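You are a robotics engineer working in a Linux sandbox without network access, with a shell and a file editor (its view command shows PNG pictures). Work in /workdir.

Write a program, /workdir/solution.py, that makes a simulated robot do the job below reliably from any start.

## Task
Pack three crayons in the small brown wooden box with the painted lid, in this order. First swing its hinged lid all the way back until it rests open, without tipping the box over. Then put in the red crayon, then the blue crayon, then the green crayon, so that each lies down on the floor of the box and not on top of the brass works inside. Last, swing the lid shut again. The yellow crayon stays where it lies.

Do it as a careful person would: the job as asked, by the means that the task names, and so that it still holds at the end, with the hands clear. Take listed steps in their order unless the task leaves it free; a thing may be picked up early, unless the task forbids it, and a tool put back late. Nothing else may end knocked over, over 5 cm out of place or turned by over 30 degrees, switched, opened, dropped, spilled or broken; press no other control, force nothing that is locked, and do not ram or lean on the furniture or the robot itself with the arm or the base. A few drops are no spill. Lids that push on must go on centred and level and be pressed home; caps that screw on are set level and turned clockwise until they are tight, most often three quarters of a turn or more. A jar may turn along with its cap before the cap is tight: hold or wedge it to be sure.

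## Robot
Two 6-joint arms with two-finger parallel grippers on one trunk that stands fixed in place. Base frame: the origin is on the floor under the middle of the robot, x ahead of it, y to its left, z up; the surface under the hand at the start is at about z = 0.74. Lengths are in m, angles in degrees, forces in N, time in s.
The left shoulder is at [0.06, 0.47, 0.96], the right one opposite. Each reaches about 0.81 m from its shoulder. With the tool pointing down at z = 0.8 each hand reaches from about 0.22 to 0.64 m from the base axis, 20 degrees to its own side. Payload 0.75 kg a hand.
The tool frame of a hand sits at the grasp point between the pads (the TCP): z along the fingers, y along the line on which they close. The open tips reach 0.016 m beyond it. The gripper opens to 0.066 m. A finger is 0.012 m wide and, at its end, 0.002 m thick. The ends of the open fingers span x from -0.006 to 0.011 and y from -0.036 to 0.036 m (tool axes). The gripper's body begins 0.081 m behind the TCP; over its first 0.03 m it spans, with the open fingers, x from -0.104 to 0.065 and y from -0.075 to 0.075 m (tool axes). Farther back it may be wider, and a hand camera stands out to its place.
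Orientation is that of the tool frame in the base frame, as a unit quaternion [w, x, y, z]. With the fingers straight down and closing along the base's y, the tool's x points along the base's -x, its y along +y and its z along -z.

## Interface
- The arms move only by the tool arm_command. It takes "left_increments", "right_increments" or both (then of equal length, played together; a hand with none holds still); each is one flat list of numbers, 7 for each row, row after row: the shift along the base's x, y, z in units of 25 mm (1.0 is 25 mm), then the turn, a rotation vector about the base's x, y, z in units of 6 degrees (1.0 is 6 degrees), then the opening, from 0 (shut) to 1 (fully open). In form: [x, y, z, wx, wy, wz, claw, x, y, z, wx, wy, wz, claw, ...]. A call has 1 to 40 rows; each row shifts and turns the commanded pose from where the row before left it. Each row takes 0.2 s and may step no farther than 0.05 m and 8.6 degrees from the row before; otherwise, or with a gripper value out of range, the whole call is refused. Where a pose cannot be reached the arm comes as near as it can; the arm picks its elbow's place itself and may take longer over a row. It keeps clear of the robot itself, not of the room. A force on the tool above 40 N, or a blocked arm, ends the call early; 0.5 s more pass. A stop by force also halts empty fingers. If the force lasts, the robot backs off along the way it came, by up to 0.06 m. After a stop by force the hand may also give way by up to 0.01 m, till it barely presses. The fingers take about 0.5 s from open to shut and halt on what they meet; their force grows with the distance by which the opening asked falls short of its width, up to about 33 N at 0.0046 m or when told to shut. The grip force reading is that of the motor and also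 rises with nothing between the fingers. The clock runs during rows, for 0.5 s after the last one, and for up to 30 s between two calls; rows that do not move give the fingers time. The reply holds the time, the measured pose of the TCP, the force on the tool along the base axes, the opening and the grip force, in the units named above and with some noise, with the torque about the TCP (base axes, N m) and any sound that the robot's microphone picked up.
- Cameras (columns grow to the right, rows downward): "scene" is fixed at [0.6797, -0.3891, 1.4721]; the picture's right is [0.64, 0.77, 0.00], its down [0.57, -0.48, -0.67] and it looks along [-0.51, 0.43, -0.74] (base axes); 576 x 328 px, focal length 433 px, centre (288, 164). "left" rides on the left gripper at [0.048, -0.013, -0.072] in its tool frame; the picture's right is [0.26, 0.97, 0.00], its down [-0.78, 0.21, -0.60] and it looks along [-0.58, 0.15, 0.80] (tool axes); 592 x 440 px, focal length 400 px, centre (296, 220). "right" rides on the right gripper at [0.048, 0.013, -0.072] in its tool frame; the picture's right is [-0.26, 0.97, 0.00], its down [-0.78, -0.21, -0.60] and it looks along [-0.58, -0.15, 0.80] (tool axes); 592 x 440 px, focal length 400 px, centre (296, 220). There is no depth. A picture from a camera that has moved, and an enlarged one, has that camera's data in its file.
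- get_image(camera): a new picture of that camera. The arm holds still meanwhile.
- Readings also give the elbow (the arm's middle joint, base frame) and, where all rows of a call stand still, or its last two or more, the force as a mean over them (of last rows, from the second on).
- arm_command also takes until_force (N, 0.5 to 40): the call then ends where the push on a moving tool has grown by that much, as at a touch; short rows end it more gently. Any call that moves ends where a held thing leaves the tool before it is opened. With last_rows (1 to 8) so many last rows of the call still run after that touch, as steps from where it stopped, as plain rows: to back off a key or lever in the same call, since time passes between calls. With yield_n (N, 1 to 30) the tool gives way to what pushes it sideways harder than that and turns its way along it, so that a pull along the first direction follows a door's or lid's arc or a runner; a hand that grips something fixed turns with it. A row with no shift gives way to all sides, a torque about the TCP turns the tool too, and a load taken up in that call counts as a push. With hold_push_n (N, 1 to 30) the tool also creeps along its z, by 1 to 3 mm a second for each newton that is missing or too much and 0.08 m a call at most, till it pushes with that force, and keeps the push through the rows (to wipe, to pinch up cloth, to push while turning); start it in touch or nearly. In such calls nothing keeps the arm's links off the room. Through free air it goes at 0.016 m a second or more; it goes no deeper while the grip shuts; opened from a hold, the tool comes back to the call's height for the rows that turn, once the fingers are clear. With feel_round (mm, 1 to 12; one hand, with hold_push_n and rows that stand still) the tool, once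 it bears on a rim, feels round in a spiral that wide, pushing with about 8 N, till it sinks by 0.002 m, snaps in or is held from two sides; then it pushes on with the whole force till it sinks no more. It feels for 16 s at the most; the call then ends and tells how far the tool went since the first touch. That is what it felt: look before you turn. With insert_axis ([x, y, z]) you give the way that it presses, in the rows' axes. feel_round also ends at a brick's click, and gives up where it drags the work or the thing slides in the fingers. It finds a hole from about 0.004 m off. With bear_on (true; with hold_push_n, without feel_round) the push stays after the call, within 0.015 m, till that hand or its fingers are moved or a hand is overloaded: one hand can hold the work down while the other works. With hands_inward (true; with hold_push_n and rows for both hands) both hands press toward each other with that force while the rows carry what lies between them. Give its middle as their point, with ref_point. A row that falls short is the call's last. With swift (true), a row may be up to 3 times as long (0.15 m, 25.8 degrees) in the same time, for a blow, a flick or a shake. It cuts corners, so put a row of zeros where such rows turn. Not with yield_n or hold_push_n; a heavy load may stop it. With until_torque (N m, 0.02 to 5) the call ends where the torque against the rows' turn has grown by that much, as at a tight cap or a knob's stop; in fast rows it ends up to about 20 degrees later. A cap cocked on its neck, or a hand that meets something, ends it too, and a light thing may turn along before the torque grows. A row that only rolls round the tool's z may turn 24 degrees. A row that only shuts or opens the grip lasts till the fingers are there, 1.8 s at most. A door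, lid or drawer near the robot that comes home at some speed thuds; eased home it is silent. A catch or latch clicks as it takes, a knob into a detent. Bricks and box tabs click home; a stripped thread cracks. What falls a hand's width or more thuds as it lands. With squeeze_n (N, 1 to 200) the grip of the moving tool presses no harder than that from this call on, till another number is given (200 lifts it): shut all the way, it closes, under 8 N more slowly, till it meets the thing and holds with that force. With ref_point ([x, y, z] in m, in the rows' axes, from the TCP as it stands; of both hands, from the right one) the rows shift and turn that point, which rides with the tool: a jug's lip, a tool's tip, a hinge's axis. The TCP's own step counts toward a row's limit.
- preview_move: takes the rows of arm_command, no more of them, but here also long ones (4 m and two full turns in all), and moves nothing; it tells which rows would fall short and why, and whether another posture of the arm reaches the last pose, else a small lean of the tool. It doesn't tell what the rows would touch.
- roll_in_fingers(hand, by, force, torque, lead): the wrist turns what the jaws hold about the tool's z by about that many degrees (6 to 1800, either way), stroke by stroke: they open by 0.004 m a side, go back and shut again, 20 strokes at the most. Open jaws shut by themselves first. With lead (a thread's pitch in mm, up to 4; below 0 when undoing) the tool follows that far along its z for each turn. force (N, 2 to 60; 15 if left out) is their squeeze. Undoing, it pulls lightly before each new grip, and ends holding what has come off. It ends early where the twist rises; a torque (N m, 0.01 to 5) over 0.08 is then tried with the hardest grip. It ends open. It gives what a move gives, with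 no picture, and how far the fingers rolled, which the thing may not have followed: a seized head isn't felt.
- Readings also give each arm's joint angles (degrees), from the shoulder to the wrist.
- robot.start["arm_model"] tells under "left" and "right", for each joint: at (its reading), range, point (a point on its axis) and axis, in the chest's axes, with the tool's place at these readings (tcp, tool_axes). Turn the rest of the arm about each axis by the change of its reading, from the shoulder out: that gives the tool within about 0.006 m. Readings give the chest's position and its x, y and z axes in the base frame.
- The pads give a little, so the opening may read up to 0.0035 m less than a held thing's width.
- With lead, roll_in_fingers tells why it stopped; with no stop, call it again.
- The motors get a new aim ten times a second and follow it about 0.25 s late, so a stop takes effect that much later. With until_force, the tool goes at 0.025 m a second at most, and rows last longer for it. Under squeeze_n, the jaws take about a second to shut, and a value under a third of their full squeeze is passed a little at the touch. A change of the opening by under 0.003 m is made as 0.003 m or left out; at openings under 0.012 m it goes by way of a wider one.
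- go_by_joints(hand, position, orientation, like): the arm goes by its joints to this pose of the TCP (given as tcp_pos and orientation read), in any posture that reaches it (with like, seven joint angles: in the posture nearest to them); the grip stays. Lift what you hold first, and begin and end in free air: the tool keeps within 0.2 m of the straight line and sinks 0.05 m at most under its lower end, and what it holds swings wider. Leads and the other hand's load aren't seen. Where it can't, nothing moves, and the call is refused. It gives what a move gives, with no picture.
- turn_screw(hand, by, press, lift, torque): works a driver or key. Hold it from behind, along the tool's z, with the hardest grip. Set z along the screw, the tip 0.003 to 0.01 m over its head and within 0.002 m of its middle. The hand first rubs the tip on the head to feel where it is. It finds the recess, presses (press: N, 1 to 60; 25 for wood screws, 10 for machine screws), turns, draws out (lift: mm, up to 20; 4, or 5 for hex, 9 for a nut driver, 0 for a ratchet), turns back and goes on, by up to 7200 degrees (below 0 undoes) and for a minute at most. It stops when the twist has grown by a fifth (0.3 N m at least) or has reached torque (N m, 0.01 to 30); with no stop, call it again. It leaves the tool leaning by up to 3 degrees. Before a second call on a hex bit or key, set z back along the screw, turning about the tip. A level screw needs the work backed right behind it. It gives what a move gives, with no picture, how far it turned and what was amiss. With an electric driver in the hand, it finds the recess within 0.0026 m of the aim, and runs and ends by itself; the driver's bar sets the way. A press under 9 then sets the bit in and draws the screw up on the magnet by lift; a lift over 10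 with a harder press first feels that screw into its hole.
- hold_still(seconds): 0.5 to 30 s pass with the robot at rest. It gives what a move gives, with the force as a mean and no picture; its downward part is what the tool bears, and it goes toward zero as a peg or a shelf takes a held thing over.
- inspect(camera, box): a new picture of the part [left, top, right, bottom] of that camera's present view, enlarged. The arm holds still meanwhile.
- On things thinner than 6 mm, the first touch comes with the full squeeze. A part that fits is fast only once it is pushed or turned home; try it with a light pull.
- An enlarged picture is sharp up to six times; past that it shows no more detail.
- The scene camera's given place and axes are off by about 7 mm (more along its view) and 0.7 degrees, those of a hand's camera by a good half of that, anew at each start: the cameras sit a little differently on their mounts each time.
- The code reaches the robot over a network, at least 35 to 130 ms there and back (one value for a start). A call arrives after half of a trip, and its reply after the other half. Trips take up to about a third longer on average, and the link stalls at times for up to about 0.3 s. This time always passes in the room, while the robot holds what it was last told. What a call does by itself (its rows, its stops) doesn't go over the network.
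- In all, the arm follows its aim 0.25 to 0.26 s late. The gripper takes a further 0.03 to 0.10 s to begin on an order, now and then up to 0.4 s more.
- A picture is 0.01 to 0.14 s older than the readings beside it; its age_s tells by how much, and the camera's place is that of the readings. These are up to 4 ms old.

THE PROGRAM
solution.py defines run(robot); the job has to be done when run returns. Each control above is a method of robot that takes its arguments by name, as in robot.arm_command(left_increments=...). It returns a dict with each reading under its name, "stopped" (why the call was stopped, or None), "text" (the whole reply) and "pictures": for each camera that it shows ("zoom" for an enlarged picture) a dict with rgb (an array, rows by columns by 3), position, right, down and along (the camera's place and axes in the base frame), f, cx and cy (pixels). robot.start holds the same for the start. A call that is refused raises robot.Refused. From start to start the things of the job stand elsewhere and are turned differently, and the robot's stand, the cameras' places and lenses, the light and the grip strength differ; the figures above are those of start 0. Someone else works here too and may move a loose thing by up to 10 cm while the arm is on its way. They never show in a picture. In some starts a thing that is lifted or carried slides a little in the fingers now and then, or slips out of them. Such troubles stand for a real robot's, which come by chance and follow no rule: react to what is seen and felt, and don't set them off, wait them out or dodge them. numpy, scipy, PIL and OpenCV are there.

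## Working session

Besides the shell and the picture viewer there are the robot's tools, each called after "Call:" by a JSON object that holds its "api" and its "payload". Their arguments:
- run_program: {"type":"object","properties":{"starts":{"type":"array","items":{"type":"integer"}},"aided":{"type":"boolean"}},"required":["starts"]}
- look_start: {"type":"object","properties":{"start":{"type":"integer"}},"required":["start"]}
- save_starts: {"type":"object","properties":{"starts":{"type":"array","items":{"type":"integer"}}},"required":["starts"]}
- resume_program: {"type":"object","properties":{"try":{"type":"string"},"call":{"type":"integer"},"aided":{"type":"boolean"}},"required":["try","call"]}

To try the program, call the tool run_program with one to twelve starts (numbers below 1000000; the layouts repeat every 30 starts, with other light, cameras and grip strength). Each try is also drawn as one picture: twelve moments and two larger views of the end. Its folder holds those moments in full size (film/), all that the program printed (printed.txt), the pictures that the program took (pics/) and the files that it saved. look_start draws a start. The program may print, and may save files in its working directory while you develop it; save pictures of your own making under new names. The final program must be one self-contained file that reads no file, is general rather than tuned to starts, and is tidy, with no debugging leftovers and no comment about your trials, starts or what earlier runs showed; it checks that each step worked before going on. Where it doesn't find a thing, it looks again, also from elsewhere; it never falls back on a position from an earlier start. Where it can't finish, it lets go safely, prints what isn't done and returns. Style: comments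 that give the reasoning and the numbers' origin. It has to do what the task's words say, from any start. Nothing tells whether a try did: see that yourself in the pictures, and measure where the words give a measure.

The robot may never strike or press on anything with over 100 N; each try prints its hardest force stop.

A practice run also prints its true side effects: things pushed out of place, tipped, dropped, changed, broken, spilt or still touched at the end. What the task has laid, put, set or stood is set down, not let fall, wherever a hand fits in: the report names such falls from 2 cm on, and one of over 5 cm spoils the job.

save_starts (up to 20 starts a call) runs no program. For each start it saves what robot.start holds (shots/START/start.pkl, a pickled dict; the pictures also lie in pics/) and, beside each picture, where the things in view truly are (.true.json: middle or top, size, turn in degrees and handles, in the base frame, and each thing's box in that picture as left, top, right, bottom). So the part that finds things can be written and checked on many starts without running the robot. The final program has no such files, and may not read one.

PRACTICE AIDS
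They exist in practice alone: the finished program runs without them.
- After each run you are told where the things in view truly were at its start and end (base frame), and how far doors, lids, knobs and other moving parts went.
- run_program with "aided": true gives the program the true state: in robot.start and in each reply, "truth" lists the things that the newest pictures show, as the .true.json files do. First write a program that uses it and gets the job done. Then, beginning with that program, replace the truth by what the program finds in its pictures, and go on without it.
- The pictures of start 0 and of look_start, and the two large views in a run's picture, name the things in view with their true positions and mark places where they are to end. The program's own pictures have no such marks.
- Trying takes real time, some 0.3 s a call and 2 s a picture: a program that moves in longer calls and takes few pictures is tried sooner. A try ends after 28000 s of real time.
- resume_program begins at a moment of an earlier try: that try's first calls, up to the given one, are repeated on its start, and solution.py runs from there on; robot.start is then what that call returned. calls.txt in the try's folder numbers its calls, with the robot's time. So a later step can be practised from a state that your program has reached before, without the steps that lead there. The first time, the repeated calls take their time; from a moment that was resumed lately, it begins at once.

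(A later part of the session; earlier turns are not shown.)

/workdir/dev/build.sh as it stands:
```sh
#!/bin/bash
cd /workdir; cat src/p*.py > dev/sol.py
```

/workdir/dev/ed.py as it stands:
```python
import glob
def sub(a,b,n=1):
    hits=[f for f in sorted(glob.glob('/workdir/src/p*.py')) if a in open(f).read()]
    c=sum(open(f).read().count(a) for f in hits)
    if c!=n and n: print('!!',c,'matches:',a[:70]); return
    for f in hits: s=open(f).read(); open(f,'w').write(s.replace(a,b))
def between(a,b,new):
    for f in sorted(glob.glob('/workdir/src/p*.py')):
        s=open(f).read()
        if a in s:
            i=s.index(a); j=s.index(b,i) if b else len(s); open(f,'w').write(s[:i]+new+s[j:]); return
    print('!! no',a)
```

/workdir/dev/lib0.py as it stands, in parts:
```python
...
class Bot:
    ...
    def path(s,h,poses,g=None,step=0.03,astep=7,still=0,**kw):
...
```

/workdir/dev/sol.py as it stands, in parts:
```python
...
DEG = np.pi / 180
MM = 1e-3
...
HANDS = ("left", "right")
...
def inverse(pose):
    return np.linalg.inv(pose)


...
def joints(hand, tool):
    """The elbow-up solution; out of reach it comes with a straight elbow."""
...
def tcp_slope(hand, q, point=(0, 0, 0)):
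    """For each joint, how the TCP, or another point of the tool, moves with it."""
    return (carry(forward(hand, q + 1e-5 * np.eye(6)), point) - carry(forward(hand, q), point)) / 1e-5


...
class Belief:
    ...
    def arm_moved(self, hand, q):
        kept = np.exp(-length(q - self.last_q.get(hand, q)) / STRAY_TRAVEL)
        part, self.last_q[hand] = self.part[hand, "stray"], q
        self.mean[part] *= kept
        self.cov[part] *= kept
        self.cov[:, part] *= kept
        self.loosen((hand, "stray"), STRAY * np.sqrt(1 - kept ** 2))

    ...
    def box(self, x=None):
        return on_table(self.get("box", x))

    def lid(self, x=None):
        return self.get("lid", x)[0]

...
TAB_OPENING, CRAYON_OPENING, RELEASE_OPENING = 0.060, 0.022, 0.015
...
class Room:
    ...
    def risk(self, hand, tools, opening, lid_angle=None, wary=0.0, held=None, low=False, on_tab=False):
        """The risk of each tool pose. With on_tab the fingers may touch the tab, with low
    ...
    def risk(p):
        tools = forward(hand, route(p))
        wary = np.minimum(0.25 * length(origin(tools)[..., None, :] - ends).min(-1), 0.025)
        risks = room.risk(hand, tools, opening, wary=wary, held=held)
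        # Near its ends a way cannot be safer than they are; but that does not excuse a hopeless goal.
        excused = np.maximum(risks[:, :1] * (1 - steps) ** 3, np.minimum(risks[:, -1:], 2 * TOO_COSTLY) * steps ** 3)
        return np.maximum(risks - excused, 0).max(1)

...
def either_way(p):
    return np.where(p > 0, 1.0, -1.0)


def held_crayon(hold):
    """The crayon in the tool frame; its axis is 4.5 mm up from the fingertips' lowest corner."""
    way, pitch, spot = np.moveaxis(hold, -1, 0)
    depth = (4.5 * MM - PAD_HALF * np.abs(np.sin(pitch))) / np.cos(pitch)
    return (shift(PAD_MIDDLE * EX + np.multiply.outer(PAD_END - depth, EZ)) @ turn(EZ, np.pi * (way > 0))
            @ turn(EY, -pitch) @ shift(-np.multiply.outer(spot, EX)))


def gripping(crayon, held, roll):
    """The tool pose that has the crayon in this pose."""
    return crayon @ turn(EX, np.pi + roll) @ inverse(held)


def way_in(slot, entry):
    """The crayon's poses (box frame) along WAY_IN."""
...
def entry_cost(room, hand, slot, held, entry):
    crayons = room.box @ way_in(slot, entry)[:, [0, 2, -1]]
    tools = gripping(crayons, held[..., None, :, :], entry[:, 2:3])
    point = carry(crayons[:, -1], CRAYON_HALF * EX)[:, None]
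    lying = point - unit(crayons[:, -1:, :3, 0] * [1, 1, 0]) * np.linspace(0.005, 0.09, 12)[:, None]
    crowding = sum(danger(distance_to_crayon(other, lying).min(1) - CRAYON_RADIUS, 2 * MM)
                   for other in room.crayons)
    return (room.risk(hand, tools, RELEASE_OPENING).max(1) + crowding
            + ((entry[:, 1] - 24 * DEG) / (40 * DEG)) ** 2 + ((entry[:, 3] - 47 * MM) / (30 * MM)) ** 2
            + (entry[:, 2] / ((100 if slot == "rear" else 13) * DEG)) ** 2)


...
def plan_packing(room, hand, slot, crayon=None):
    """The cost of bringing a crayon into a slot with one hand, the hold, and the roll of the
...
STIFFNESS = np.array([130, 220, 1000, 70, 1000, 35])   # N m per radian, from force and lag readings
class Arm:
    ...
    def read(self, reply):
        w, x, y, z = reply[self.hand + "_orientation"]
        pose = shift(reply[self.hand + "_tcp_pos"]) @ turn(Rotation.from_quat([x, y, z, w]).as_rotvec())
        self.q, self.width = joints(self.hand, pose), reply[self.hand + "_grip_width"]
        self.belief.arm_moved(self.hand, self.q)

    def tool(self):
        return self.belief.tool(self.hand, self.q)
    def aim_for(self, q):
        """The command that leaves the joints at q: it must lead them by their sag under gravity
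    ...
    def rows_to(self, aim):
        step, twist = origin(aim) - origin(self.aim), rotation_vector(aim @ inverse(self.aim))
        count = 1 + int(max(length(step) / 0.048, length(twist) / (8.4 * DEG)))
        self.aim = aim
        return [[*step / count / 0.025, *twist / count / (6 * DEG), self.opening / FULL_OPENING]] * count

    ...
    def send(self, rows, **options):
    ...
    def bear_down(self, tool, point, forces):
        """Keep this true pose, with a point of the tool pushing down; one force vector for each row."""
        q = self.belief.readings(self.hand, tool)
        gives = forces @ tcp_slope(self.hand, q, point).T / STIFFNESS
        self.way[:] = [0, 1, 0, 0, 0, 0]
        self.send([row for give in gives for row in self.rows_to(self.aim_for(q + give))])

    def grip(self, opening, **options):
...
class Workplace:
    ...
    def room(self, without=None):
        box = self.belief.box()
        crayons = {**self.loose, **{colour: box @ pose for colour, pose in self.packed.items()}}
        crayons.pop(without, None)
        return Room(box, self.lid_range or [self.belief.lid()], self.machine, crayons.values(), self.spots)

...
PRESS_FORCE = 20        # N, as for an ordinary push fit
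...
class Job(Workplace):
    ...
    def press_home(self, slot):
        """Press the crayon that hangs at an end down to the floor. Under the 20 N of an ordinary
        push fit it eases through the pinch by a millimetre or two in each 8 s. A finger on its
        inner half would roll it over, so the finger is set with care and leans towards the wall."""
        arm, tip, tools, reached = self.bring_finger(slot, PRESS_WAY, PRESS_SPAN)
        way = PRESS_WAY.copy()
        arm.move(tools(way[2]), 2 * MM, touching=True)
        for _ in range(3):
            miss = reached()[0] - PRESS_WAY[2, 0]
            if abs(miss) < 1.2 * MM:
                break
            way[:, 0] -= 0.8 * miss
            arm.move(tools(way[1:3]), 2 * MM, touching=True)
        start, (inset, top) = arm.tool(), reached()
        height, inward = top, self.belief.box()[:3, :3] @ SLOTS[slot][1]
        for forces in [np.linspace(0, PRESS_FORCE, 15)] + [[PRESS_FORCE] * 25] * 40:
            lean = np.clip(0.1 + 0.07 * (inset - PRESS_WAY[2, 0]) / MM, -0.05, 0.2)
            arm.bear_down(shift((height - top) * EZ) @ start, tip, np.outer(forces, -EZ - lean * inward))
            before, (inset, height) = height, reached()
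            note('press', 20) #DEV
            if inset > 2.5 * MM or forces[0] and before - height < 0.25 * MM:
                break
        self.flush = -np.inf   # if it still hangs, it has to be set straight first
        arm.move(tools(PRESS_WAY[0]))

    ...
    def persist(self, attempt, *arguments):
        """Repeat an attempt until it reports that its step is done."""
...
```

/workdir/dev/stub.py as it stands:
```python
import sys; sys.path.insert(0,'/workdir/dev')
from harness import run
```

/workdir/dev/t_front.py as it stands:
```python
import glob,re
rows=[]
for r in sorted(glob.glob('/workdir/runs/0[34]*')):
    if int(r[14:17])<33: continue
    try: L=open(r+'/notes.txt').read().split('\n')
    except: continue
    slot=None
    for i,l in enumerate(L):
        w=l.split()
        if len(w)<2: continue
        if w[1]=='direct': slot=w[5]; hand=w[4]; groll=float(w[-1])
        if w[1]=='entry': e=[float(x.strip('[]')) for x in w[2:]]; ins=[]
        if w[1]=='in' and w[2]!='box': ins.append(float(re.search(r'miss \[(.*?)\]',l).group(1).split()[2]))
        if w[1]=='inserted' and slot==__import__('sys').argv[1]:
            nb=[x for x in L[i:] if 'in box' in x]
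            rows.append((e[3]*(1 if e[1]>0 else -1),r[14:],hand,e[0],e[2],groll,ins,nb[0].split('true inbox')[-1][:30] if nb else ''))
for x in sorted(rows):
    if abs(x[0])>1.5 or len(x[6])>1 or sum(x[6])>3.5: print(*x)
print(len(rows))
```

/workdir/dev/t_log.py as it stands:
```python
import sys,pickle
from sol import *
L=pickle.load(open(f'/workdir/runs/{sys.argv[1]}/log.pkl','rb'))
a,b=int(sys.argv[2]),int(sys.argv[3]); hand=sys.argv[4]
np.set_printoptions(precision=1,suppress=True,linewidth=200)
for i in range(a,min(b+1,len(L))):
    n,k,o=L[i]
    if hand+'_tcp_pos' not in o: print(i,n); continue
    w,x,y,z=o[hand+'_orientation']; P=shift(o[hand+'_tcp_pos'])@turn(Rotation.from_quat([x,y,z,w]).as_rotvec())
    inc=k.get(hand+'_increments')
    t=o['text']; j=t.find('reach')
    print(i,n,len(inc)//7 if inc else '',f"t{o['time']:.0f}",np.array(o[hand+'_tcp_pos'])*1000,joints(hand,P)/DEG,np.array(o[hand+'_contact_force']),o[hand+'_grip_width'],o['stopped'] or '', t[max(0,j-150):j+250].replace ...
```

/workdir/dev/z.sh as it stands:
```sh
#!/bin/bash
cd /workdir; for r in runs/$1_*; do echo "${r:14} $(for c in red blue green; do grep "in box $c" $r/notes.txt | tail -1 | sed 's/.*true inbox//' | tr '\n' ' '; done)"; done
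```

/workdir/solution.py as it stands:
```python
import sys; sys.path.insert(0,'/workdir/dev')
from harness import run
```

```bash
cd /workdir/dev; cat > e1.py <<'E'
from ed import *
sub('''    return (room.risk(hand, tools, RELEASE_OPENING).max(1) + crowding
''','''    # In front, a roll of 5 degrees one way is enough to catch its edge on the comb.
    catching = (slot == "front") * (np.minimum(either_way(entry[:, 0]) * entry[:, 2], 0) / (4 * DEG)) ** 2
    return (room.risk(hand, tools, RELEASE_OPENING).max(1) + crowding + catching
''')
E
python e1.py; ./build.sh; cat > t_fr5.py <<'E'
import pickle,sys,time
import sol
from sol import *
sol.note=lambda *a,**k:None
np.set_printoptions(precision=1,suppress=True,linewidth=170)
for r in sys.argv[1:]:
    S=pickle.load(open(f'/workdir/runs/{r}/states.pkl','rb'))
    d=[d for d in S.values() if d['belief'].lid()>1.6 and not d['lid_range']][0]
    job=Job.__new__(Job); job.__dict__.update(d); room=job.room()
    for h in HANDS:
        v,hold,_=plan_packing(room,h,'front'); p=plan_packing.last
        T=gripping(room.box@way_in('front',p[4:]),held_crayon(hold),p[6])
        print(r,h,round(v,2),p/[1,DEG,MM,DEG,1,DEG,DEG,MM],room.risk(h,T,RELEASE_OPENING),'elbow',joints(h,T)[:,2]/DEG,'zy',(inverse(room.box)@T[0])[1,2].round(2))
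E
OMP_NUM_THREADS=1 python t_fr5.py 046_start10489 043_start9615 046_start10395 040_start4340 045_start10119
```

```text
046_start10489 left 3.51 [ -0.3 -12.1 -33.9  25.   -0.6  41.9   5.7  44.6] [1.  0.3 0.2 0.3 1. ] elbow [36.1 43.2 47.4 46.6 46.1] zy 0.1
046_start10489 right 0.37 [ -0.9   7.  -35.   -7.4  -0.3  44.9  -0.3  46.9] [0.  0.  0.  0.  0.1] elbow [52.8 59.4 60.2 62.5 63.9] zy -0.01
043_start9615 left 1.79 [ -0.8 -13.1 -29.   12.8  -0.9  50.    2.3  54. ] [0.8 0.3 0.2 0.5 0.8] elbow [37.3 45.9 50.  50.2 50.6] zy 0.04
043_start9615 right 1.56 [ -0.3  -9.1 -30.7  13.5  -0.9  50.   -8.8  54. ] [0.5 0.4 0.6 0.6 0.6] elbow [39.3 42.8 41.3 43.7 45.2] zy -0.15
046_start10395 left 1.59 [ -0.8 -12.8 -29.3  25.   -0.8  50.    2.   54. ] [0.7 0.3 0.2 0.4 0.7] elbow [37.7 46.3 50.4 50.7 51. ] zy 0.03
046_start10395 right 1.59 [ -0.3  -9.1 -30.8  16.9  -0.4  50.   -9.   54. ] [0.4 0.4 0.6 0.6 0.6] elbow [39.4 42.9 41.3 43.6 45.1] zy -0.16
040_start4340 left 1.78 [  0.1   5.2 -35.  -23.7  -0.4  43.  -14.   48.1] [0.1 0.1 0.4 0.3 0.4] elbow [44.9 44.2 40.4 41.8 42.4] zy -0.24
040_start4340 right 0.41 [ -0.9  10.7 -35.    7.1   0.4  44.1   0.4  46.7] [0.  0.  0.  0.  0.1] elbow [63.5 70.2 71.6 73.7 74.9] zy -0.01
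045_start10119 left 42.59 [ -0.3  -6.4 -22.3   3.1   0.6  50.  -23.6  42.6] [4.1 1.1 0.5 1.1 3.9] elbow [30.2 37.9 42.6 41.5 40.7] zy 0.4
045_start10119 right 0.42 [  0.3   0.9 -35.   -0.7  -1.   45.8  -0.2  49.1] [0.1 0.  0.  0.  0.1] elbow [43.4 53.1 55.9 57.9 59.2] zy -0.0
```

```bash
cd /workdir; cp dev/stub.py solution.py
```

```text
(no output)
```

Call:
{"api": "run_program", "payload": {"starts": [9615,10489,10635,10670], "aided": true}}

```text
start 9615: the program ran to its end; ended at 661 s after 240 calls; force stops 2, the hardest at 40 N; side effects: none; picture: runs/047_start9615/film.png
truly, at the start (base frame, m): music box lid middle [0.584, -0.001, 0.816], turned to -0.0 degrees (shut 0.0, open 100.0); wax crayon middle [0.358, -0.025, 0.745], turned 92.0 degrees; music box middle [0.584, -0.002, 0.775], turned -173.0 degrees; wax crayon middle [0.271, 0.145, 0.745], turned -170.0 degrees; wax crayon middle [0.368, 0.055, 0.745], turned 167.0 degrees; sewing run button middle [0.505, -0.21, 0.93], slid to -0.0 (shut 0.0, open 0.003); presser foot middle [0.571, -0.164, 0.858], slid to 0.0003 (shut 0.0, open 0.016); wax crayon middle [0.33, 0.32, 0.745], turned 90.0 degrees; sewing machine middle [0.552, -0.315, 0.876], turned -90.0 degrees; wool ball middle [0.483, 0.324, 0.764], turned 91.0 degrees; bobbin winder middle [0.56, -0.44, 1.014], slid to 0.0 (shut 0.0, open 0.02); wool ball middle [0.482, 0.418, 0.767], turned 90.0 degrees
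truly, at the end (base frame, m): music box lid middle [0.578, -0.006, 0.816], turned to -0.0 degrees (shut 0.0, open 100.0); wax crayon middle [0.513, -0.02, 0.765], turned 10.0 degrees; music box middle [0.578, -0.007, 0.775], turned -170.0 degrees; wax crayon middle [0.577, -0.05, 0.765], turned 100.0 degrees; wax crayon middle [0.574, 0.034, 0.765], turned 101.0 degrees; stitch dial middle [0.485, -0.465, 0.9], turned to 0.0 degrees (shut 0.0, open 180.0); bobbin winder middle [0.56, -0.44, 1.014], slid to 0.0 (shut 0.0, open 0.02); sewing hand wheel middle [0.56, -0.534, 0.945], turned to 0.0 degrees (shut 0.0, open 360.0); sewing machine middle [0.552, -0.315, 0.876], turned -90.0 degrees; sewing machine switch middle [0.456, -0.465, 0.77], turned to -10.0 degrees (shut -10.0, open 10.0); wax crayon middle [0.33, 0.32, 0.745], turned 90.0 degrees; cotton reel middle [0.39, -0.6, 0.762], turned 90.0 degrees; sewing needle bar middle [0.554, -0.205, 0.875], slid to 0.0004 (shut 0.0, open 0.022); cotton reel middle [0.44, -0.6, 0.762], turned 90.0 degrees; cotton reel middle [0.49, -0.6, 0.762], turned 90.0 degrees; presser foot middle [0.571, -0.164, 0.858], slid to 0.0003 (shut 0.0, open 0.016)
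truly, parts that move: music box lid turns from 0 (shut) to 100 (open) degrees: -0 at the start, -0 to 100 on the way, -0 at the end; sewing run button slides from 0 (shut) to 3 (open) mm: -0 at the start, -0 to -0 on the way, -0 at the end; presser foot slides from 0 (shut) to 16 (open) mm: 0.3 at the start, 0.3 to 0.3 on the way, 0.3 at the end; bobbin winder slides from 0 (shut) to 20 (open) mm: 0 at the start, 0 to 0 on the way, 0 at the end; wool winder crank turns from 0 (shut) to 360 (open) degrees: 0 at the start, 0 to 0 on the way, 0 at the end; winder cone turns from 0 (shut) to 360 (open) degrees: 0 at the start, 0 to 0 on the way, 0 at the end; stitch dial turns from 0 (shut) to 180 (open) degrees: 0 at the start, 0 to 0 on the way, 0 at the end; sewing hand wheel turns from 0 (shut) to 360 (open) degrees: 0 at the start, 0 to 0 on the way, 0 at the end
Setback: stopped in row 15 (left hand): the force on the tool passed its limit at 40 N (the readings are from after the
Setback: stopped in row 6 (left hand): the force on the tool passed its limit at 40 N (the readings are from after the 
calls 241 cpu 138

start 10489: the program ran to its end; ended at 545 s after 192 calls; force stops 0; side effects: none; picture: runs/047_start10489/film.png
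truly, at the start (base frame, m): music box lid middle [0.499, -0.003, 0.816], turned to -0.0 degrees (shut 0.0, open 100.0); wax crayon middle [0.245, -0.131, 0.745], turned 147.0 degrees; music box middle [0.5, -0.004, 0.775], turned -147.0 degrees; wax crayon middle [0.228, 0.11, 0.745], turned -179.0 degrees; wax crayon middle [0.288, 0.063, 0.745], turned -178.0 degrees; wax crayon middle [0.33, 0.22, 0.745], turned 90.0 degrees; wool ball middle [0.483, 0.224, 0.764], turned 91.0 degrees; sewing run button middle [0.505, -0.31, 0.93], slid to -0.0 (shut 0.0, open 0.003); music box crank middle [0.429, -0.072, 0.769], turned to -0.0 degrees (shut 0.0, open 360.0); wool ball middle [0.482, 0.318, 0.767], turned 90.0 degrees; winder cone middle [0.63, 0.3, 0.825], turned to 0.0 degrees (shut 0.0, open 360.0); wool winder crank middle [0.578, 0.355, 0.795], turned to 0.0 degrees (shut 0.0, open 360.0); presser foot middle [0.571, -0.264, 0.858], slid to 0.0003 (shut 0.0, open 0.016); wool winder middle [0.63, 0.245, 0.765], turned -90.0 degrees
truly, at the end (base frame, m): music box lid middle [0.499, -0.005, 0.816], turned to -0.0 degrees (shut 0.0, open 100.0); wax crayon middle [0.444, -0.042, 0.765], turned 34.0 degrees; music box middle [0.5, -0.006, 0.775], turned -146.0 degrees; wax crayon middle [0.517, -0.042, 0.765], turned 126.0 degrees; wax crayon middle [0.469, 0.023, 0.765], turned 124.0 degrees; bobbin winder middle [0.56, -0.54, 1.014], slid to 0.0 (shut 0.0, open 0.02); stitch dial middle [0.485, -0.565, 0.9], turned to 0.0 degrees (shut 0.0, open 180.0); sewing machine middle [0.552, -0.415, 0.876], turned -90.0 degrees; sewing hand wheel middle [0.56, -0.634, 0.945], turned to 0.0 degrees (shut 0.0, open 360.0); cotton patch middle [0.37, 0.5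, 0.74], its own corners [[0.27, 0.6, 0.74], [0.27, 0.4, 0.74], [0.47, 0.4, 0.74], [0.47, 0.6, 0.74]], 100% lying open; sewing machine switch middle [0.456, -0.565, 0.77], turned to -10.0 degrees (shut -10.0, open 10.0); presser foot middle [0.571, -0.264, 0.858], slid to 0.0003 (shut 0.0, open 0.016); wool ball middle [0.482, 0.318, 0.767], turned 90.0 degrees; wax crayon middle [0.33, 0.22, 0.745], turned 90.0 degrees; wool winder crank middle [0.578, 0.355, 0.795], turned to 0.0 degrees (shut 0.0, open 360.0); wool ball middle [0.483, 0.224, 0.764], turned 91.0 degrees
truly, parts that move: music box lid turns from 0 (shut) to 100 (open) degrees: -0 at the start, -0 to 100 on the way, -0 at the end; sewing run button slides from 0 (shut) to 3 (open) mm: -0 at the start, -0 to -0 on the way, -0 at the end; music box crank turns from 0 (shut) to 360 (open) degrees: -0 at the start, -0 to -0 on the way, 0 at the end; winder cone turns from 0 (shut) to 360 (open) degrees: 0 at the start, 0 to 0 on the way, 0 at the end; wool winder crank turns from 0 (shut) to 360 (open) degrees: 0 at the start, 0 to 0 on the way, 0 at the end; presser foot slides from 0 (shut) to 16 (open) mm: 0.3 at the start, 0.3 to 0.3 on the way, 0.3 at the end; lantern crank turns from 0 (shut) to 360 (open) degrees: -0 at the start, -0 to -0 on the way, -0 at the end; bobbin winder slides from 0 (shut) to 20 (open) mm: 0 at the start, 0 to 0 on the way, 0 at the end
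calls 193 cpu 103

start 10635: the program ran to its end; ended at 535 s after 189 calls; force stops 0; side effects: none; picture: runs/047_start10635/film.png
truly, at the start (base frame, m): music box lid middle [0.584, -0.001, 0.816], turned to -0.0 degrees (shut 0.0, open 100.0); wax crayon middle [0.358, -0.025, 0.745], turned 92.0 degrees; music box middle [0.584, -0.002, 0.775], turned -173.0 degrees; wax crayon middle [0.271, 0.145, 0.745], turned -170.0 degrees; wax crayon middle [0.368, 0.055, 0.745], turned 167.0 degrees; sewing run button middle [0.505, -0.21, 0.93], slid to -0.0 (shut 0.0, open 0.003); wax crayon middle [0.33, 0.32, 0.745], turned 90.0 degrees; presser foot middle [0.571, -0.164, 0.858], slid to 0.0003 (shut 0.0, open 0.016); wool ball middle [0.483, 0.324, 0.764], turned 91.0 degrees; music box crank middle [0.491, -0.031, 0.769], turned to -0.0 degrees (shut 0.0, open 360.0); sewing machine middle [0.553, -0.315, 0.876], turned -90.0 degrees; wool ball middle [0.481, 0.418, 0.767], turned 90.0 degrees; bobbin winder middle [0.56, -0.44, 1.014], slid to 0.0 (shut 0.0, open 0.02)
truly, at the end (base frame, m): music box lid middle [0.582, -0.001, 0.817], turned to 0.8 degrees (shut 0.0, open 100.0); wax crayon middle [0.516, -0.011, 0.765], turned 9.0 degrees; music box middle [0.582, -0.003, 0.775], turned -171.0 degrees; wax crayon middle [0.582, -0.045, 0.765], turned 99.0 degrees; wax crayon middle [0.566, 0.037, 0.765], turned 99.0 degrees; stitch dial middle [0.485, -0.465, 0.9], turned to 0.0 degrees (shut 0.0, open 180.0); bobbin winder middle [0.56, -0.44, 1.014], slid to 0.0 (shut 0.0, open 0.02); sewing hand wheel middle [0.56, -0.533, 0.945], turned to 0.0 degrees (shut 0.0, open 360.0); sewing machine middle [0.553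, -0.315, 0.876], turned -90.0 degrees; sewing machine switch middle [0.456, -0.465, 0.77], turned to -10.0 degrees (shut -10.0, open 10.0); wax crayon middle [0.33, 0.32, 0.745], turned 90.0 degrees; cotton reel middle [0.39, -0.6, 0.762], turned 90.0 degrees; wool ball middle [0.481, 0.418, 0.767], turned 90.0 degrees; sewing needle bar middle [0.554, -0.205, 0.875], slid to 0.0004 (shut 0.0, open 0.022); wool ball middle [0.483, 0.324, 0.764], turned 91.0 degrees; cotton reel middle [0.44, -0.6, 0.762], turned 90.0 degrees
truly, parts that move: music box lid turns from 0 (shut) to 100 (open) degrees: -0 at the start, -0 to 100 on the way, 0.8 at the end; sewing run button slides from 0 (shut) to 3 (open) mm: -0 at the start, -0 to -0 on the way, -0 at the end; presser foot slides from 0 (shut) to 16 (open) mm: 0.3 at the start, 0.3 to 0.3 on the way, 0.3 at the end; music box crank turns from 0 (shut) to 360 (open) degrees: -0 at the start, -0 to -0 on the way, 0 at the end; bobbin winder slides from 0 (shut) to 20 (open) mm: 0 at the start, 0 to 0 on the way, 0 at the end; wool winder crank turns from 0 (shut) to 360 (open) degrees: 0 at the start, 0 to 0 on the way, 0 at the end; winder cone turns from 0 (shut) to 360 (open) degrees: 0 at the start, 0 to 0 on the way, 0 at the end; stitch dial turns from 0 (shut) to 180 (open) degrees: 0 at the start, 0 to 0 on the way, 0 at the end
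calls 190 cpu 129

start 10670: the program ran to its end; ended at 597 s after 208 calls; force stops 0; side effects: none; picture: runs/047_start10670/film.png
truly, at the start (base frame, m): music box lid middle [0.449, 0.0, 0.816], turned to -0.0 degrees (shut 0.0, open 100.0); wax crayon middle [0.286, -0.232, 0.745], turned -166.0 degrees; music box middle [0.448, 0.001, 0.775], turned 52.0 degrees; wax crayon middle [0.288, 0.129, 0.745], turned 35.0 degrees; wax crayon middle [0.308, 0.029, 0.745], turned 3.0 degrees; sewing run button middle [0.555, -0.26, 0.93], slid to -0.0 (shut 0.0, open 0.003); sewing needle bar middle [0.604, -0.255, 0.875], slid to 0.0004 (shut 0.0, open 0.022); presser foot middle [0.621, -0.214, 0.858], slid to 0.0003 (shut 0.0, open 0.016); music box crank middle [0.493, 0.088, 0.769], turned to -0.0 degrees (shut 0.0, open 360.0); wax crayon middle [0.38, 0.27, 0.745], turned 90.0 degrees; sewing machine middle [0.602, -0.365, 0.876], turned -90.0 degrees
truly, at the end (base frame, m): music box lid middle [0.445, 0.003, 0.816], turned to -0.0 degrees (shut 0.0, open 100.0); wax crayon middle [0.405, -0.05, 0.765], turned -128.0 degrees; music box middle [0.444, 0.004, 0.775], turned 52.0 degrees; wax crayon middle [0.412, 0.027, 0.765], turned 141.0 degrees; wax crayon middle [0.474, -0.025, 0.765], turned 142.0 degrees; stitch dial middle [0.535, -0.515, 0.9], turned to 0.0 degrees (shut 0.0, open 180.0); sewing hand wheel middle [0.61, -0.584, 0.945], turned to 0.0 degrees (shut 0.0, open 360.0); sewing machine middle [0.602, -0.365, 0.876], turned -90.0 degrees; wax crayon middle [0.38, 0.27, 0.745], turned 90.0 degrees; sewing machine switch middle [0.506, -0.515, 0.77], turned to -10.0 degrees (shut -10.0, open 10.0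); sewing needle bar middle [0.604, -0.255, 0.875], slid to 0.0004 (shut 0.0, open 0.022); cotton reel middle [0.44, -0.65, 0.762], turned 90.0 degrees; cotton reel middle [0.49, -0.65, 0.762], turned 90.0 degrees; presser foot middle [0.621, -0.214, 0.858], slid to 0.0003 (shut 0.0, open 0.016)
truly, parts that move: music box lid turns from 0 (shut) to 100 (open) degrees: -0 at the start, -0 to 100 on the way, -0 at the end; sewing run button slides from 0 (shut) to 3 (open) mm: -0 at the start, -0 to -0 on the way, -0 at the end; sewing needle bar slides from 0 (shut) to 22 (open) mm: 0.4 at the start, 0.4 to 0.4 on the way, 0.4 at the end; presser foot slides from 0 (shut) to 16 (open) mm: 0.3 at the start, 0.3 to 0.3 on the way, 0.3 at the end; music box crank turns from 0 (shut) to 360 (open) degrees: -0 at the start, -0.1 to -0 on the way, -0.1 at the end; wool winder crank turns from 0 (shut) to 360 (open) degrees: 0 at the start, 0 to 0 on the way, 0 at the end; stitch dial turns from 0 (shut) to 180 (open) degrees: 0 at the start, 0 to 0 on the way, 0 at the end; sewing hand wheel turns from 0 (shut) to 360 (open) degrees: 0 at the start, 0 to 0 on the way, 0 at the end
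calls 209 cpu 132
```

```bash
cd /workdir; dev/z.sh 047; grep -v -E "track|notice|snap|press (left|right)" runs/047_start9615/notes.txt | grep -B5 -A3 Setback | cut -c1-150; for r in 047_start10635 045_start10057; do grep -v snap runs/$r/notes.txt | tail -7 | cut -c1-150; done; python dev/t_front.py front | grep 047
```

```text
10489  [67 -1 25] z [20 31]  [6 39 25] z [20 31]  [9 -41 25] z [20 31] 
10635  [66 -2 25] z [20 31]  [7 41 25] z [20 31]  [10 -42 25] z [20 31] 
10670  [-67 -3 25] z [20 31]  [-2 39 25] z [20 31]  [-4 -41 25] z [20 31] 
9615  [67 1 25] z [20 31]  [8 42 25] z [20 31]  [-3 -41 25] z [20 31] 
 90 in box red 0.977 inbox [67 -3 42.6 -89.5 22.8] err [11.7 -4.7 0.6] yaw 0 dip 23/22 true inbox [67 -1 42] z [20 64]
 92   far 0.639 0.578 0.578
 94   far 0.636 0.654 0.591
 97   tip [67.8 7.52 51.5]
 97   tip [67.8 7.52 51.5]
 98 ## Setback: stopped in row 15 (left hand): the force on the tool passed its limit at 40 N (the readings are from after the stop); the commanded po
104 in box red 0.989 inbox [67.3 -1.9 40.8 -89.7 22.1] err [10.7 -5.3 -0.2] yaw 0 dip 22/20 true inbox [67 -3 41] z [20 62]
106   far 0.646 0.565 0.565
108   far 0.633 0.63 0.578
113   tip [68.3 6.22 50.4]
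113   tip [68.3 6.22 50.4]
114   tip [67.7 6.83 49.6]
114 press 20
115 ## Setback: stopped in row 6 (left hand): the force on the tool passed its limit at 40 N (the readings are from after the stop); the commanded pos
121 in box red 1 inbox [67.3 -1.1 37.7 -89.5 18.3] err [11.3 -4.8 -3.3] yaw 1 dip 18/20 true inbox [67 -1 41] z [20 61]
123   far 0.639 0.575 0.568
125   far 0.643 0.631 0.588
178 track scene 1 0.792 box [591 -10 -172] lid 100.0 /[100] err [-7.6 8.8] -1.3
182 pushed miss [0.6 2.2 2.2] 0.7 F [-18.4 -21 0.8]
188   far 0.847 0 0.677
188   far 0.753 0 0.677
188   far 1.69 0.672 0.677
188 track right 2 0.682 box [589 -12 -173] lid -0.7 /[0.8] err [-5.4 9.6] -1.7
188 ## Done: shut the lid
190    push left 0.315 [21 58 63 59 -28 6 12 8 1 -27]
190 plan lid False left 0.315 100 0
193 track scene 1 0.889 box [525 14 179] lid 100.3 /[100] err [2.8 -2.2] 0.1
195 track scene 1 0.879 box [525 14 179] lid 100.3 /[100] err [2.8 -2] 0.1
199 pushed miss [0.4 -0.1 3.8] 0.6 F [-6.3 7.4 3.3]
205 track left 2 0.979 box [525 14 179] lid 0.9 /[0.6] err [2.9 -1.9] 0.2
205 ## Done: shut the lid
-1.91 047_start10635 left 1.68 50.0 2.62 [0.4]  [10 -42 25] z [20 31]
4.57 047_start9615 right 0.942 50.0 0.595 [-0.1]  [-3 -41 25] z [20 31]
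```

```bash
cd /workdir/dev; python t_log.py 047_start9615 97 98 left 1 | cut -c1-130;  python t_log.py 047_start9615 113 115 left 1 | cut -c1-130; python t_log.py 047_start9615 127 141 left 1 | cut -c1-130; cat > t_pf.py <<'E'
import pickle,glob,numpy as np,re
for r in sorted(glob.glob('/workdir/runs/04[3567]*')):
    L=open(r+'/notes.txt').read().split('\n')
    cs=[int(l.split()[0]) for l in L if l.endswith('press 20')]
    if not cs: continue
    log=pickle.load(open(r+'/log.pkl','rb'))
    h='left' if 'left_increments' in log[cs[0]][1] else 'right'
    F=np.array([log[c][2][h+'_contact_force'] for c in cs]); n=np.linalg.norm(F,axis=1)
    print(r[14:],int(r.split('start')[1])%30,h[0],len(cs),'|F|',n.max().round(),'Fz',np.median(F[:,2]).round(),'elb',log[cs[0]][2][h+'_joint angles'][3],end=' ; ')
E
python t_pf.py | sed 's/_start/ /g'
```

```text
97 arm_command 7 t270 [480.7  -9.6 797. ] [ -44.8   57.8   49.4  -15.6   54.6 -140.7] [-19.1  19.    6.3] 0.0656  
98 arm_command 15 t274 [481.5 -11.4 795.1] [ -44.9   58.3   48.8  -15.3   54.4 -141.2] [-7.1  6.7  1.4] 0.0656 stopped in row 15 (
113 arm_command 6 t299 [480.8  -9.1 796.1] [ -44.7   57.8   49.6  -15.8   54.4 -140.4] [ 2.9 -1.4  8. ] 0.0659  
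114 arm_command 15 t303 [481.5  -9.6 795.3] [ -44.7   58.    49.3  -15.8   54.4 -140.4] [-18.9  21.1  25.4] 0.0656  
115 arm_command 25 t304 [481.7 -11.2 794.4] [ -44.8   58.5   48.4  -15.7   54.8 -140.8] [-1.1  1.3  1.6] 0.0656 stopped in row 6 (
127 arm_command 3 t325 [482.6  -9.9 803.2] [ -44.6   57.1   49.6  -16.1   54.4 -140.7] [ 5.3 -6.   0.3] 0.0659  
128 arm_command 3 t326 [481.8 -10.8 803.1] [ -44.7   57.    50.   -16.1   53.9 -140.8] [ 11.4 -11.1  -0.4] 0.0659  
129 arm_command 7 t328 [482.4 -11.8 795.6] [ -44.8   57.8   50.   -16.3   53.  -140.4] [-8.7  9.2  5.1] 0.0659  
130 arm_command 15 t332 [484.  -12.  794.7] [ -44.7   57.9   49.9  -16.2   52.5 -140.2] [-0.6  5.2 26.7] 0.0656  
131 arm_command 25 t337 [483.7 -12.7 793.6] [ -44.8   58.1   49.7  -16.    52.5 -140.5] [-5.3 11.4 23.1] 0.0659  
132 arm_command 25 t343 [483.8 -13.2 792.5] [ -44.8   58.4   49.5  -16.    52.5 -140.4] [-8.1 13.1 22.7] 0.0659  
133 arm_command 25 t348 [483.5 -13.9 791.2] [ -44.9   58.6   49.3  -16.2   52.4 -140.2] [-6.7 12.5 22.6] 0.0659  
134 arm_command 25 t354 [483.3 -14.3 789.8] [ -44.9   58.8   49.2  -16.2   52.4 -140. ] [-4.4  8.4 22.2] 0.0659  
135 arm_command 25 t360 [483.  -14.7 788.2] [ -44.9   59.    49.2  -16.5   52.3 -139.7] [-2.6  5.3 22.1] 0.0659  
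136 arm_command 25 t365 [483.  -14.9 786.7] [ -44.9   59.2   49.1  -16.5   52.2 -139.5] [-0.9  2.3 21.1] 0.0659  
137 arm_command 25 t371 [483.1 -15.4 784.9] [ -44.9   59.5   48.8  -16.5   52.1 -139.5] [-8.   9.6 21.8] 0.0659  
138 arm_command 25 t377 [482.8 -15.7 782.5] [ -45.    59.6   49.1  -16.4   51.6 -139.7] [ 3.4 -1.5 22.4] 0.0659  
139 arm_command 25 t382 [482.6 -15.2 777.1] [ -45.    60.1   49.1  -16.4   51.3 -139.5] [ 0.9  1.6 20.3] 0.0659  
140 arm_command 25 t388 [483.  -15.9 776.9] [ -45.    60.2   48.9  -16.5   51.2 -139.5] [-5.5  7.  23.4] 0.0659  
141 arm_command 11 t391 [483.  -10.6 840.2] [ -44.7   54.3   48.1  -15.2   58.4 -141.9] [ 6.6 -6.4 -7.5] 0.0659  
043 7527 27 r 11 |F| 25.0 Fz 23.0 elb 83.5 ; 043 7738 28 l 11 |F| 25.0 Fz 22.0 elb 92.8 ; 043 7949 29 r 12 |F| 25.0 Fz 21.0 elb 63.3 ; 043 8130 0 r 12 |F| 25.0 Fz 20.0 elb 57.7 ; 043 8341 1 l 10 |F| 28.0 Fz 23.0 elb 62.8 ; 043 8552 2 r 14 |F| 30.0 Fz 22.0 elb 57.3 ; 043 8763 3 l 11 |F| 27.0 Fz 23.0 elb 55.2 ; 043 8974 4 r 11 |F| 31.0 Fz 22.0 elb 57.6 ; 043 9185 5 l 13 |F| 26.0 Fz 21.0 elb 59.3 ; 043 9410 20 r 11 |F| 26.0 Fz 23.0 elb 72.1 ; 043 9615 15 l 12 |F| 38.0 Fz 21.0 elb 49.2 ; 043 9833 23 r 12 |F| 29.0 Fz 22.0 elb 53.9 ; 045 10026 6 r 11 |F| 25.0 Fz 21.0 elb 63.7 ; 045 10057 7 l 10 |F| 30.0 Fz 23.0 elb 69.4 ; 045 10088 8 r 13 |F| 26.0 Fz 22.0 elb 54.3 ; 045 10119 9 r 10 |F| 29.0 Fz 23.0 elb 51.7 ; 045 10150 10 r 11 |F| 32.0 Fz 23.0 elb 82.6 ; 045 10181 11 l 12 |F| 26.0 Fz 23.0 elb 86.1 ; 045 10243 13 r 11 |F| 29.0 Fz 23.0 elb 76.3 ; 045 10274 14 r 11 |F| 26.0 Fz 23.0 elb 67.0 ; 045 10307 17 r 12 |F| 28.0 Fz 22.0 elb 59.7 ; 045 10341 21 l 10 |F| 29.0 Fz 24.0 elb 63.7 ; 045 10375 25 l 10 |F| 28.0 Fz 24.0 elb 69.6 ; 046 10181 11 l 10 |F| 29.0 Fz 25.0 elb 86.3 ; 046 10212 12 l 10 |F| 28.0 Fz 24.0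 elb 56.2 ; 046 10395 15 l 13 |F| 34.0 Fz 22.0 elb 49.5 ; 046 10426 16 r 11 |F| 27.0 Fz 22.0 elb 53.4 ; 046 10458 18 r 12 |F| 24.0 Fz 21.0 elb 101.2 ; 046 10489 19 l 13 |F| 29.0 Fz 21.0 elb 58.5 ; 046 10522 22 r 10 |F| 26.0 Fz 22.0 elb 59.5 ; 046 10553 23 r 12 |F| 30.0 Fz 22.0 elb 54.2 ; 046 10584 24 l 13 |F| 26.0 Fz 22.0 elb 60.1 ; 046 10616 26 r 11 |F| 33.0 Fz 24.0 elb 46.1 ; 047 10489 19 l 12 |F| 29.0 Fz 22.0 elb 58.0 ; 047 10635 15 l 12 |F| 38.0 Fz 21.0 elb 48.6 ; 047 10670 20 r 12 |F| 24.0 Fz 22.0 elb 69.8 ; 047 9615 15 l 12 |F| 38.0 Fz 22.0 elb 49.5 ; 
```

```bash
cd /workdir/dev; cat > e1.py <<'E'
from ed import *
sub('''        self.belief.arm_moved(self.hand, self.q)

    def tool(self):''','''        self.force = np.array(reply[self.hand + "_contact_force"])
        self.belief.arm_moved(self.hand, self.q)

    def tool(self):''')
sub('''        gives = forces @ tcp_slope(self.hand, q, point).T / STIFFNESS
        self.way[:] = [0, 1, 0, 0, 0, 0]
        self.send([row for give in gives for row in self.rows_to(self.aim_for(q + give))])
''','''        give = tcp_slope(self.hand, q, point).T / STIFFNESS
        self.way[:] = [0, 1, 0, 0, 0, 0]
        self.send([row for force in forces for row in self.rows_to(self.aim_for(q + force @ give))])
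        # What the stiff elbow spends on its own friction counts towards the 40 N stop, so ease it.
        self.trim[2] += 0.6 * (self.force + forces[-1]) @ give[:, 2]
''')
sub('''        for forces in [np.linspace(0, PRESS_FORCE, 15)] + [[PRESS_FORCE] * 25] * 40:''',
    '''        for forces in np.split(np.linspace(0, PRESS_FORCE, 15), 3) + [[PRESS_FORCE] * 25] * 40:''')
sub('''forces[0] and before''','''forces[0] == PRESS_FORCE and before''')
E
python e1.py; ./build.sh; grep -n snap ../runs/047_start9615/notes.txt | tr '\n' ' '; cat > ../solution.py <<'E'
import sys; sys.path.insert(0,'/workdir/dev')
import harness,sol
def body(job):
    print(job.persist(job.pack,'red'))
def run(robot): harness.run(robot,('047_start9615',81),body)
E
```

```text
9:  9 snap swing_lid 16: 13 snap swing_lid 25: 25 snap swing_lid 35: 40 snap swing_lid 39: 45 snap pack 60: 69 snap put_in 72: 84 snap pack 85: 99 snap pack 100:116 snap pack 134:141 snap pack 139:145 snap pack 150:155 snap put_in 162:169 snap pack 167:174 snap pack 179:191 snap pack 190:207 snap put_in 202:220 snap pack 207:225 snap swing_lid 215:234 snap swing_lid 
```

```bash
cd /workdir; sed -i "s/9615',81/9615',84/" solution.py
```

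```text
(no output)
```

Call:
{"api": "resume_program", "payload": {"try": "047_start9615", "call": 84, "aided": true}}

```text
start 9615: the program ran to its end; ended at 576 s after 122 calls; force stops 3, the hardest at 40 N; side effects: none; picture: runs/048_start9615/film.png
truly, at the start (base frame, m): music box lid middle [0.584, -0.001, 0.816], turned to -0.0 degrees (shut 0.0, open 100.0); wax crayon middle [0.358, -0.025, 0.745], turned 92.0 degrees; music box middle [0.584, -0.002, 0.775], turned -173.0 degrees; wax crayon middle [0.271, 0.145, 0.745], turned -170.0 degrees; wax crayon middle [0.368, 0.055, 0.745], turned 167.0 degrees; sewing run button middle [0.505, -0.21, 0.93], slid to -0.0 (shut 0.0, open 0.003); presser foot middle [0.571, -0.164, 0.858], slid to 0.0003 (shut 0.0, open 0.016); wax crayon middle [0.33, 0.32, 0.745], turned 90.0 degrees; sewing machine middle [0.552, -0.315, 0.876], turned -90.0 degrees; wool ball middle [0.483, 0.324, 0.764], turned 91.0 degrees; bobbin winder middle [0.56, -0.44, 1.014], slid to 0.0 (shut 0.0, open 0.02); wool ball middle [0.482, 0.418, 0.767], turned 90.0 degrees
truly, at the end (base frame, m): music box lid middle [0.6, -0.089, 0.866], turned to 100.0 degrees (shut 0.0, open 100.0); wax crayon middle [0.518, -0.035, 0.765], turned 13.0 degrees; music box middle [0.583, -0.02, 0.775], turned -167.0 degrees; wax crayon middle [0.271, 0.145, 0.745], turned -170.0 degrees; wax crayon middle [0.368, 0.055, 0.745], turned 167.0 degrees; presser foot middle [0.571, -0.164, 0.858], slid to 0.0003 (shut 0.0, open 0.016); sewing needle bar middle [0.554, -0.205, 0.875], slid to 0.0004 (shut 0.0, open 0.022); music box crank middle [0.494, -0.06, 0.769], turned to 0.1 degrees (shut 0.0,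 open 360.0); music box barrel middle [0.587, -0.038, 0.778], turned to 0.0 degrees (shut 0.0, open 360.0); sewing machine middle [0.552, -0.315, 0.876], turned -90.0 degrees; wool ball middle [0.73, 0.049, 0.767], turned 90.0 degrees; wax crayon middle [0.33, 0.32, 0.745], turned 90.0 degrees; bobbin winder middle [0.56, -0.44, 1.014], slid to 0.0 (shut 0.0, open 0.02); wool ball middle [0.483, 0.324, 0.764], turned 91.0 degrees
truly, parts that move: music box lid turns from 0 (shut) to 100 (open) degrees: -0 at the start, -0 to 100 on the way, 100 at the end; sewing run button slides from 0 (shut) to 3 (open) mm: -0 at the start, -0 to -0 on the way, -0 at the end; presser foot slides from 0 (shut) to 16 (open) mm: 0.3 at the start, 0.3 to 0.3 on the way, 0.3 at the end; bobbin winder slides from 0 (shut) to 20 (open) mm: 0 at the start, 0 to 0 on the way, 0 at the end; music box barrel turns from 0 (shut) to 360 (open) degrees: -0 at the start, -0 to -0 on the way, 0 at the end; music box crank turns from 0 (shut) to 360 (open) degrees: -0 at the start, -0 to 0.1 on the way, 0.1 at the end; sewing needle bar slides from 0 (shut) to 22 (open) mm: 0.4 at the start, 0.4 to 0.4 on the way, 0.4 at the end; wool winder crank turns from 0 (shut) to 360 (open) degrees: 0 at the start, 0 to 0 on the way, 0 at the end
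Setback: stopped in row 5 (left hand): the force on the tool passed its limit at 40 N (the readings are from after the 
Setback: stopped in row 4 (left hand): the force on the tool passed its limit at 40 N (the readings are from after the 
Setback: stopped in row 5 (left hand): the force on the tool passed its limit at 40 N (the readings are from after the 
Setback: the red crayon is not where it was
True
calls 207 cpu 67
```

```bash
cd /workdir/dev; python t_log.py 048_start9615 96 114 left 1 | cut -c1-130; grep -E "tip|in box" ../runs/048_start9615/notes.txt | cut -c1-120
```

```text
96 arm_command 3 t263 [480.4  -8.2 802.7] [ -44.7   56.3   51.3  -15.9   53.5 -139.4] [ 2.8 -3.5 -2.3] 0.0659  
97 arm_command 6 t264 [481.4  -9.4 796.3] [ -44.7   57.4   50.5  -16.1   53.2 -139.2] [-19.8  19.7   4.6] 0.0659  
98 arm_command 5 t266 [481.6  -9.5 795.8] [ -44.7   57.5   50.4  -16.1   53.2 -139.2] [-18.5  17.1  11.8] 0.0659  
99 arm_command 5 t268 [482.   -9.8 795.4] [ -44.7   57.5   50.4  -16.1   53.  -139.2] [-8.7 10.2 20.7] 0.0656  
100 arm_command 5 t270 [482.  -11.  794.7] [ -44.8   57.8   49.9  -16.1   53.2 -139.4] [-6.4  5.1  2. ] 0.0656 stopped in row 5 (l
101 arm_command 7 t272 [480.3   1.4 842.3] [ -44.1   50.1   55.9  -16.    53.6 -138.6] [ 19.1 -19.6  -5.2] 0.0659  
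102 go_by_joints  t273 [479.5   1.3 842.1] [ -44.1   50.1   56.   -16.1   53.6 -138.6] [ 4.9 -5.6  0.6] 0.0659  
103 arm_command 6 t275 [552.3  15.  916.1] [ -35.2   49.3   49.8  -34.3   51.6 -113.4] [10.8 -7.8 -4.3] 0.0659  
104 get_image
105 arm_command 8 t278 [575.7  39.5 955.7] [ -31.    48.7   45.   -38.2   57.1 -149.1] [ 9.3 -5.6 -4.9] 0.0659  
106 get_image
107 arm_command 7 t284 [460.7   4.2 968.5] [ -44.8   42.9   44.9  -14.7   73.2 -142.2] [ 13.7 -13.1  -2.5] 0.0659  
108 inspect
109 arm_command 8 t287 [478.8  -9.3 837.3] [ -44.9   54.8   47.1  -14.6   60.4 -142.2] [ 3.  -1.8  6. ] 0.0659  
110 inspect
111 arm_command 6 t290 [479.4  -8.  801.5] [ -44.8   57.4   49.2  -15.4   55.9 -141.1] [ 4.  -3.5  4.5] 0.0659  
112 arm_command 3 t291 [479.4  -9.3 801.3] [ -44.8   57.4   49.3  -15.6   55.4 -140.9] [-0.4  2.5 -2.9] 0.0659  
113 arm_command 3 t292 [479.7  -9.6 802.2] [ -44.8   57.4   49.1  -15.6   55.6 -141. ] [ 0.1 -1.8 -3.5] 0.0659  
114 arm_command 3 t294 [479.9  -9.6 802.5] [ -44.8   57.3   49.2  -15.6   55.4 -141. ] [ 1.8 -2.5 -3.2] 0.0659  
 89 in box red 0.998 inbox [66.9 -3.1 43.1 -89.8 24.4] err [12.1 -3.7 1.1] yaw -0 dip 24/22 true inbox [67 -1 42] z [20 
 97   tip [67.3 8.44 51.7]
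 97   tip [67.3 8.44 51.7]
 98   tip [67.1 8.57 51.2]
 99   tip [66.8 8.87 50.9]
106 in box red 0.998 inbox [67.3 -2 41.8 -89.7 21.8] err [11.4 -6 0.8] yaw 0 dip 22/20 true inbox [67 -2 41] z [20 62]
115   tip [67.8 7.74 50.7]
115   tip [67.8 7.74 50.7]
116   tip [67.3 8.17 50.7]
117   tip [67.2 9.03 50.5]
118   tip [67 9.22 50.3]
125 in box red 0.999 inbox [66.5 -1.7 42.9 -89.5 21.4] err [11.8 -4.2 1.9] yaw 1 dip 21/20 true inbox [67 -1 41] z [20 6
134   tip [67.7 8.23 51.4]
134   tip [67.7 8.23 51.4]
135   tip [67.3 7.86 50.1]
136   tip [67 8.44 49.9]
149 in box red 0.707 inbox [68.4 2.2 49.9 -90.1 20.9] err [6.4 -6.2 8.9] yaw -0 dip 21/20 true inbox [67 0 41] z [20 61]
158   tip [65.1 10.7 61.1]
159   tip [67.1 9.07 60.5]
159   tip [67.1 9.07 60.5]
160   tip [66.8 9.89 60.6]
161   tip [66.8 9.79 60.5]
162   tip [66.6 10.2 60.4]
163   tip [66.7 10.8 59.7]
164   tip [66.9 11.4 58.9]
165   tip [66.9 11.8 58.3]
166   tip [67.2 12 57.3]
167   tip [67.5 12.2 56.1]
168   tip [67.6 12.4 55.3]
169   tip [67.6 12.5 54.3]
170   tip [67.8 12.6 53.1]
171   tip [68.2 12.3 51.8]
172   tip [68.1 12.5 50.5]
173   tip [68 12.1 49.1]
174   tip [68.2 11.9 46.1]
175   tip [68.1 11.3 42.8]
176   tip [68.2 12.3 43.3]
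181 in box red 0.965 inbox [72.6 3.4 23 -90.6 4.2] err [-1.4 -15.5 -2] yaw -1 dip 4/0 true inbox [66 -0 25] z [20 31]
206 in box red 1 inbox [66.6 -1.9 24.1 -90 -0.6] err [0.7 0 -0.9] yaw -1 dip -1/0 true inbox [67 -0 25] z [20 31]
```

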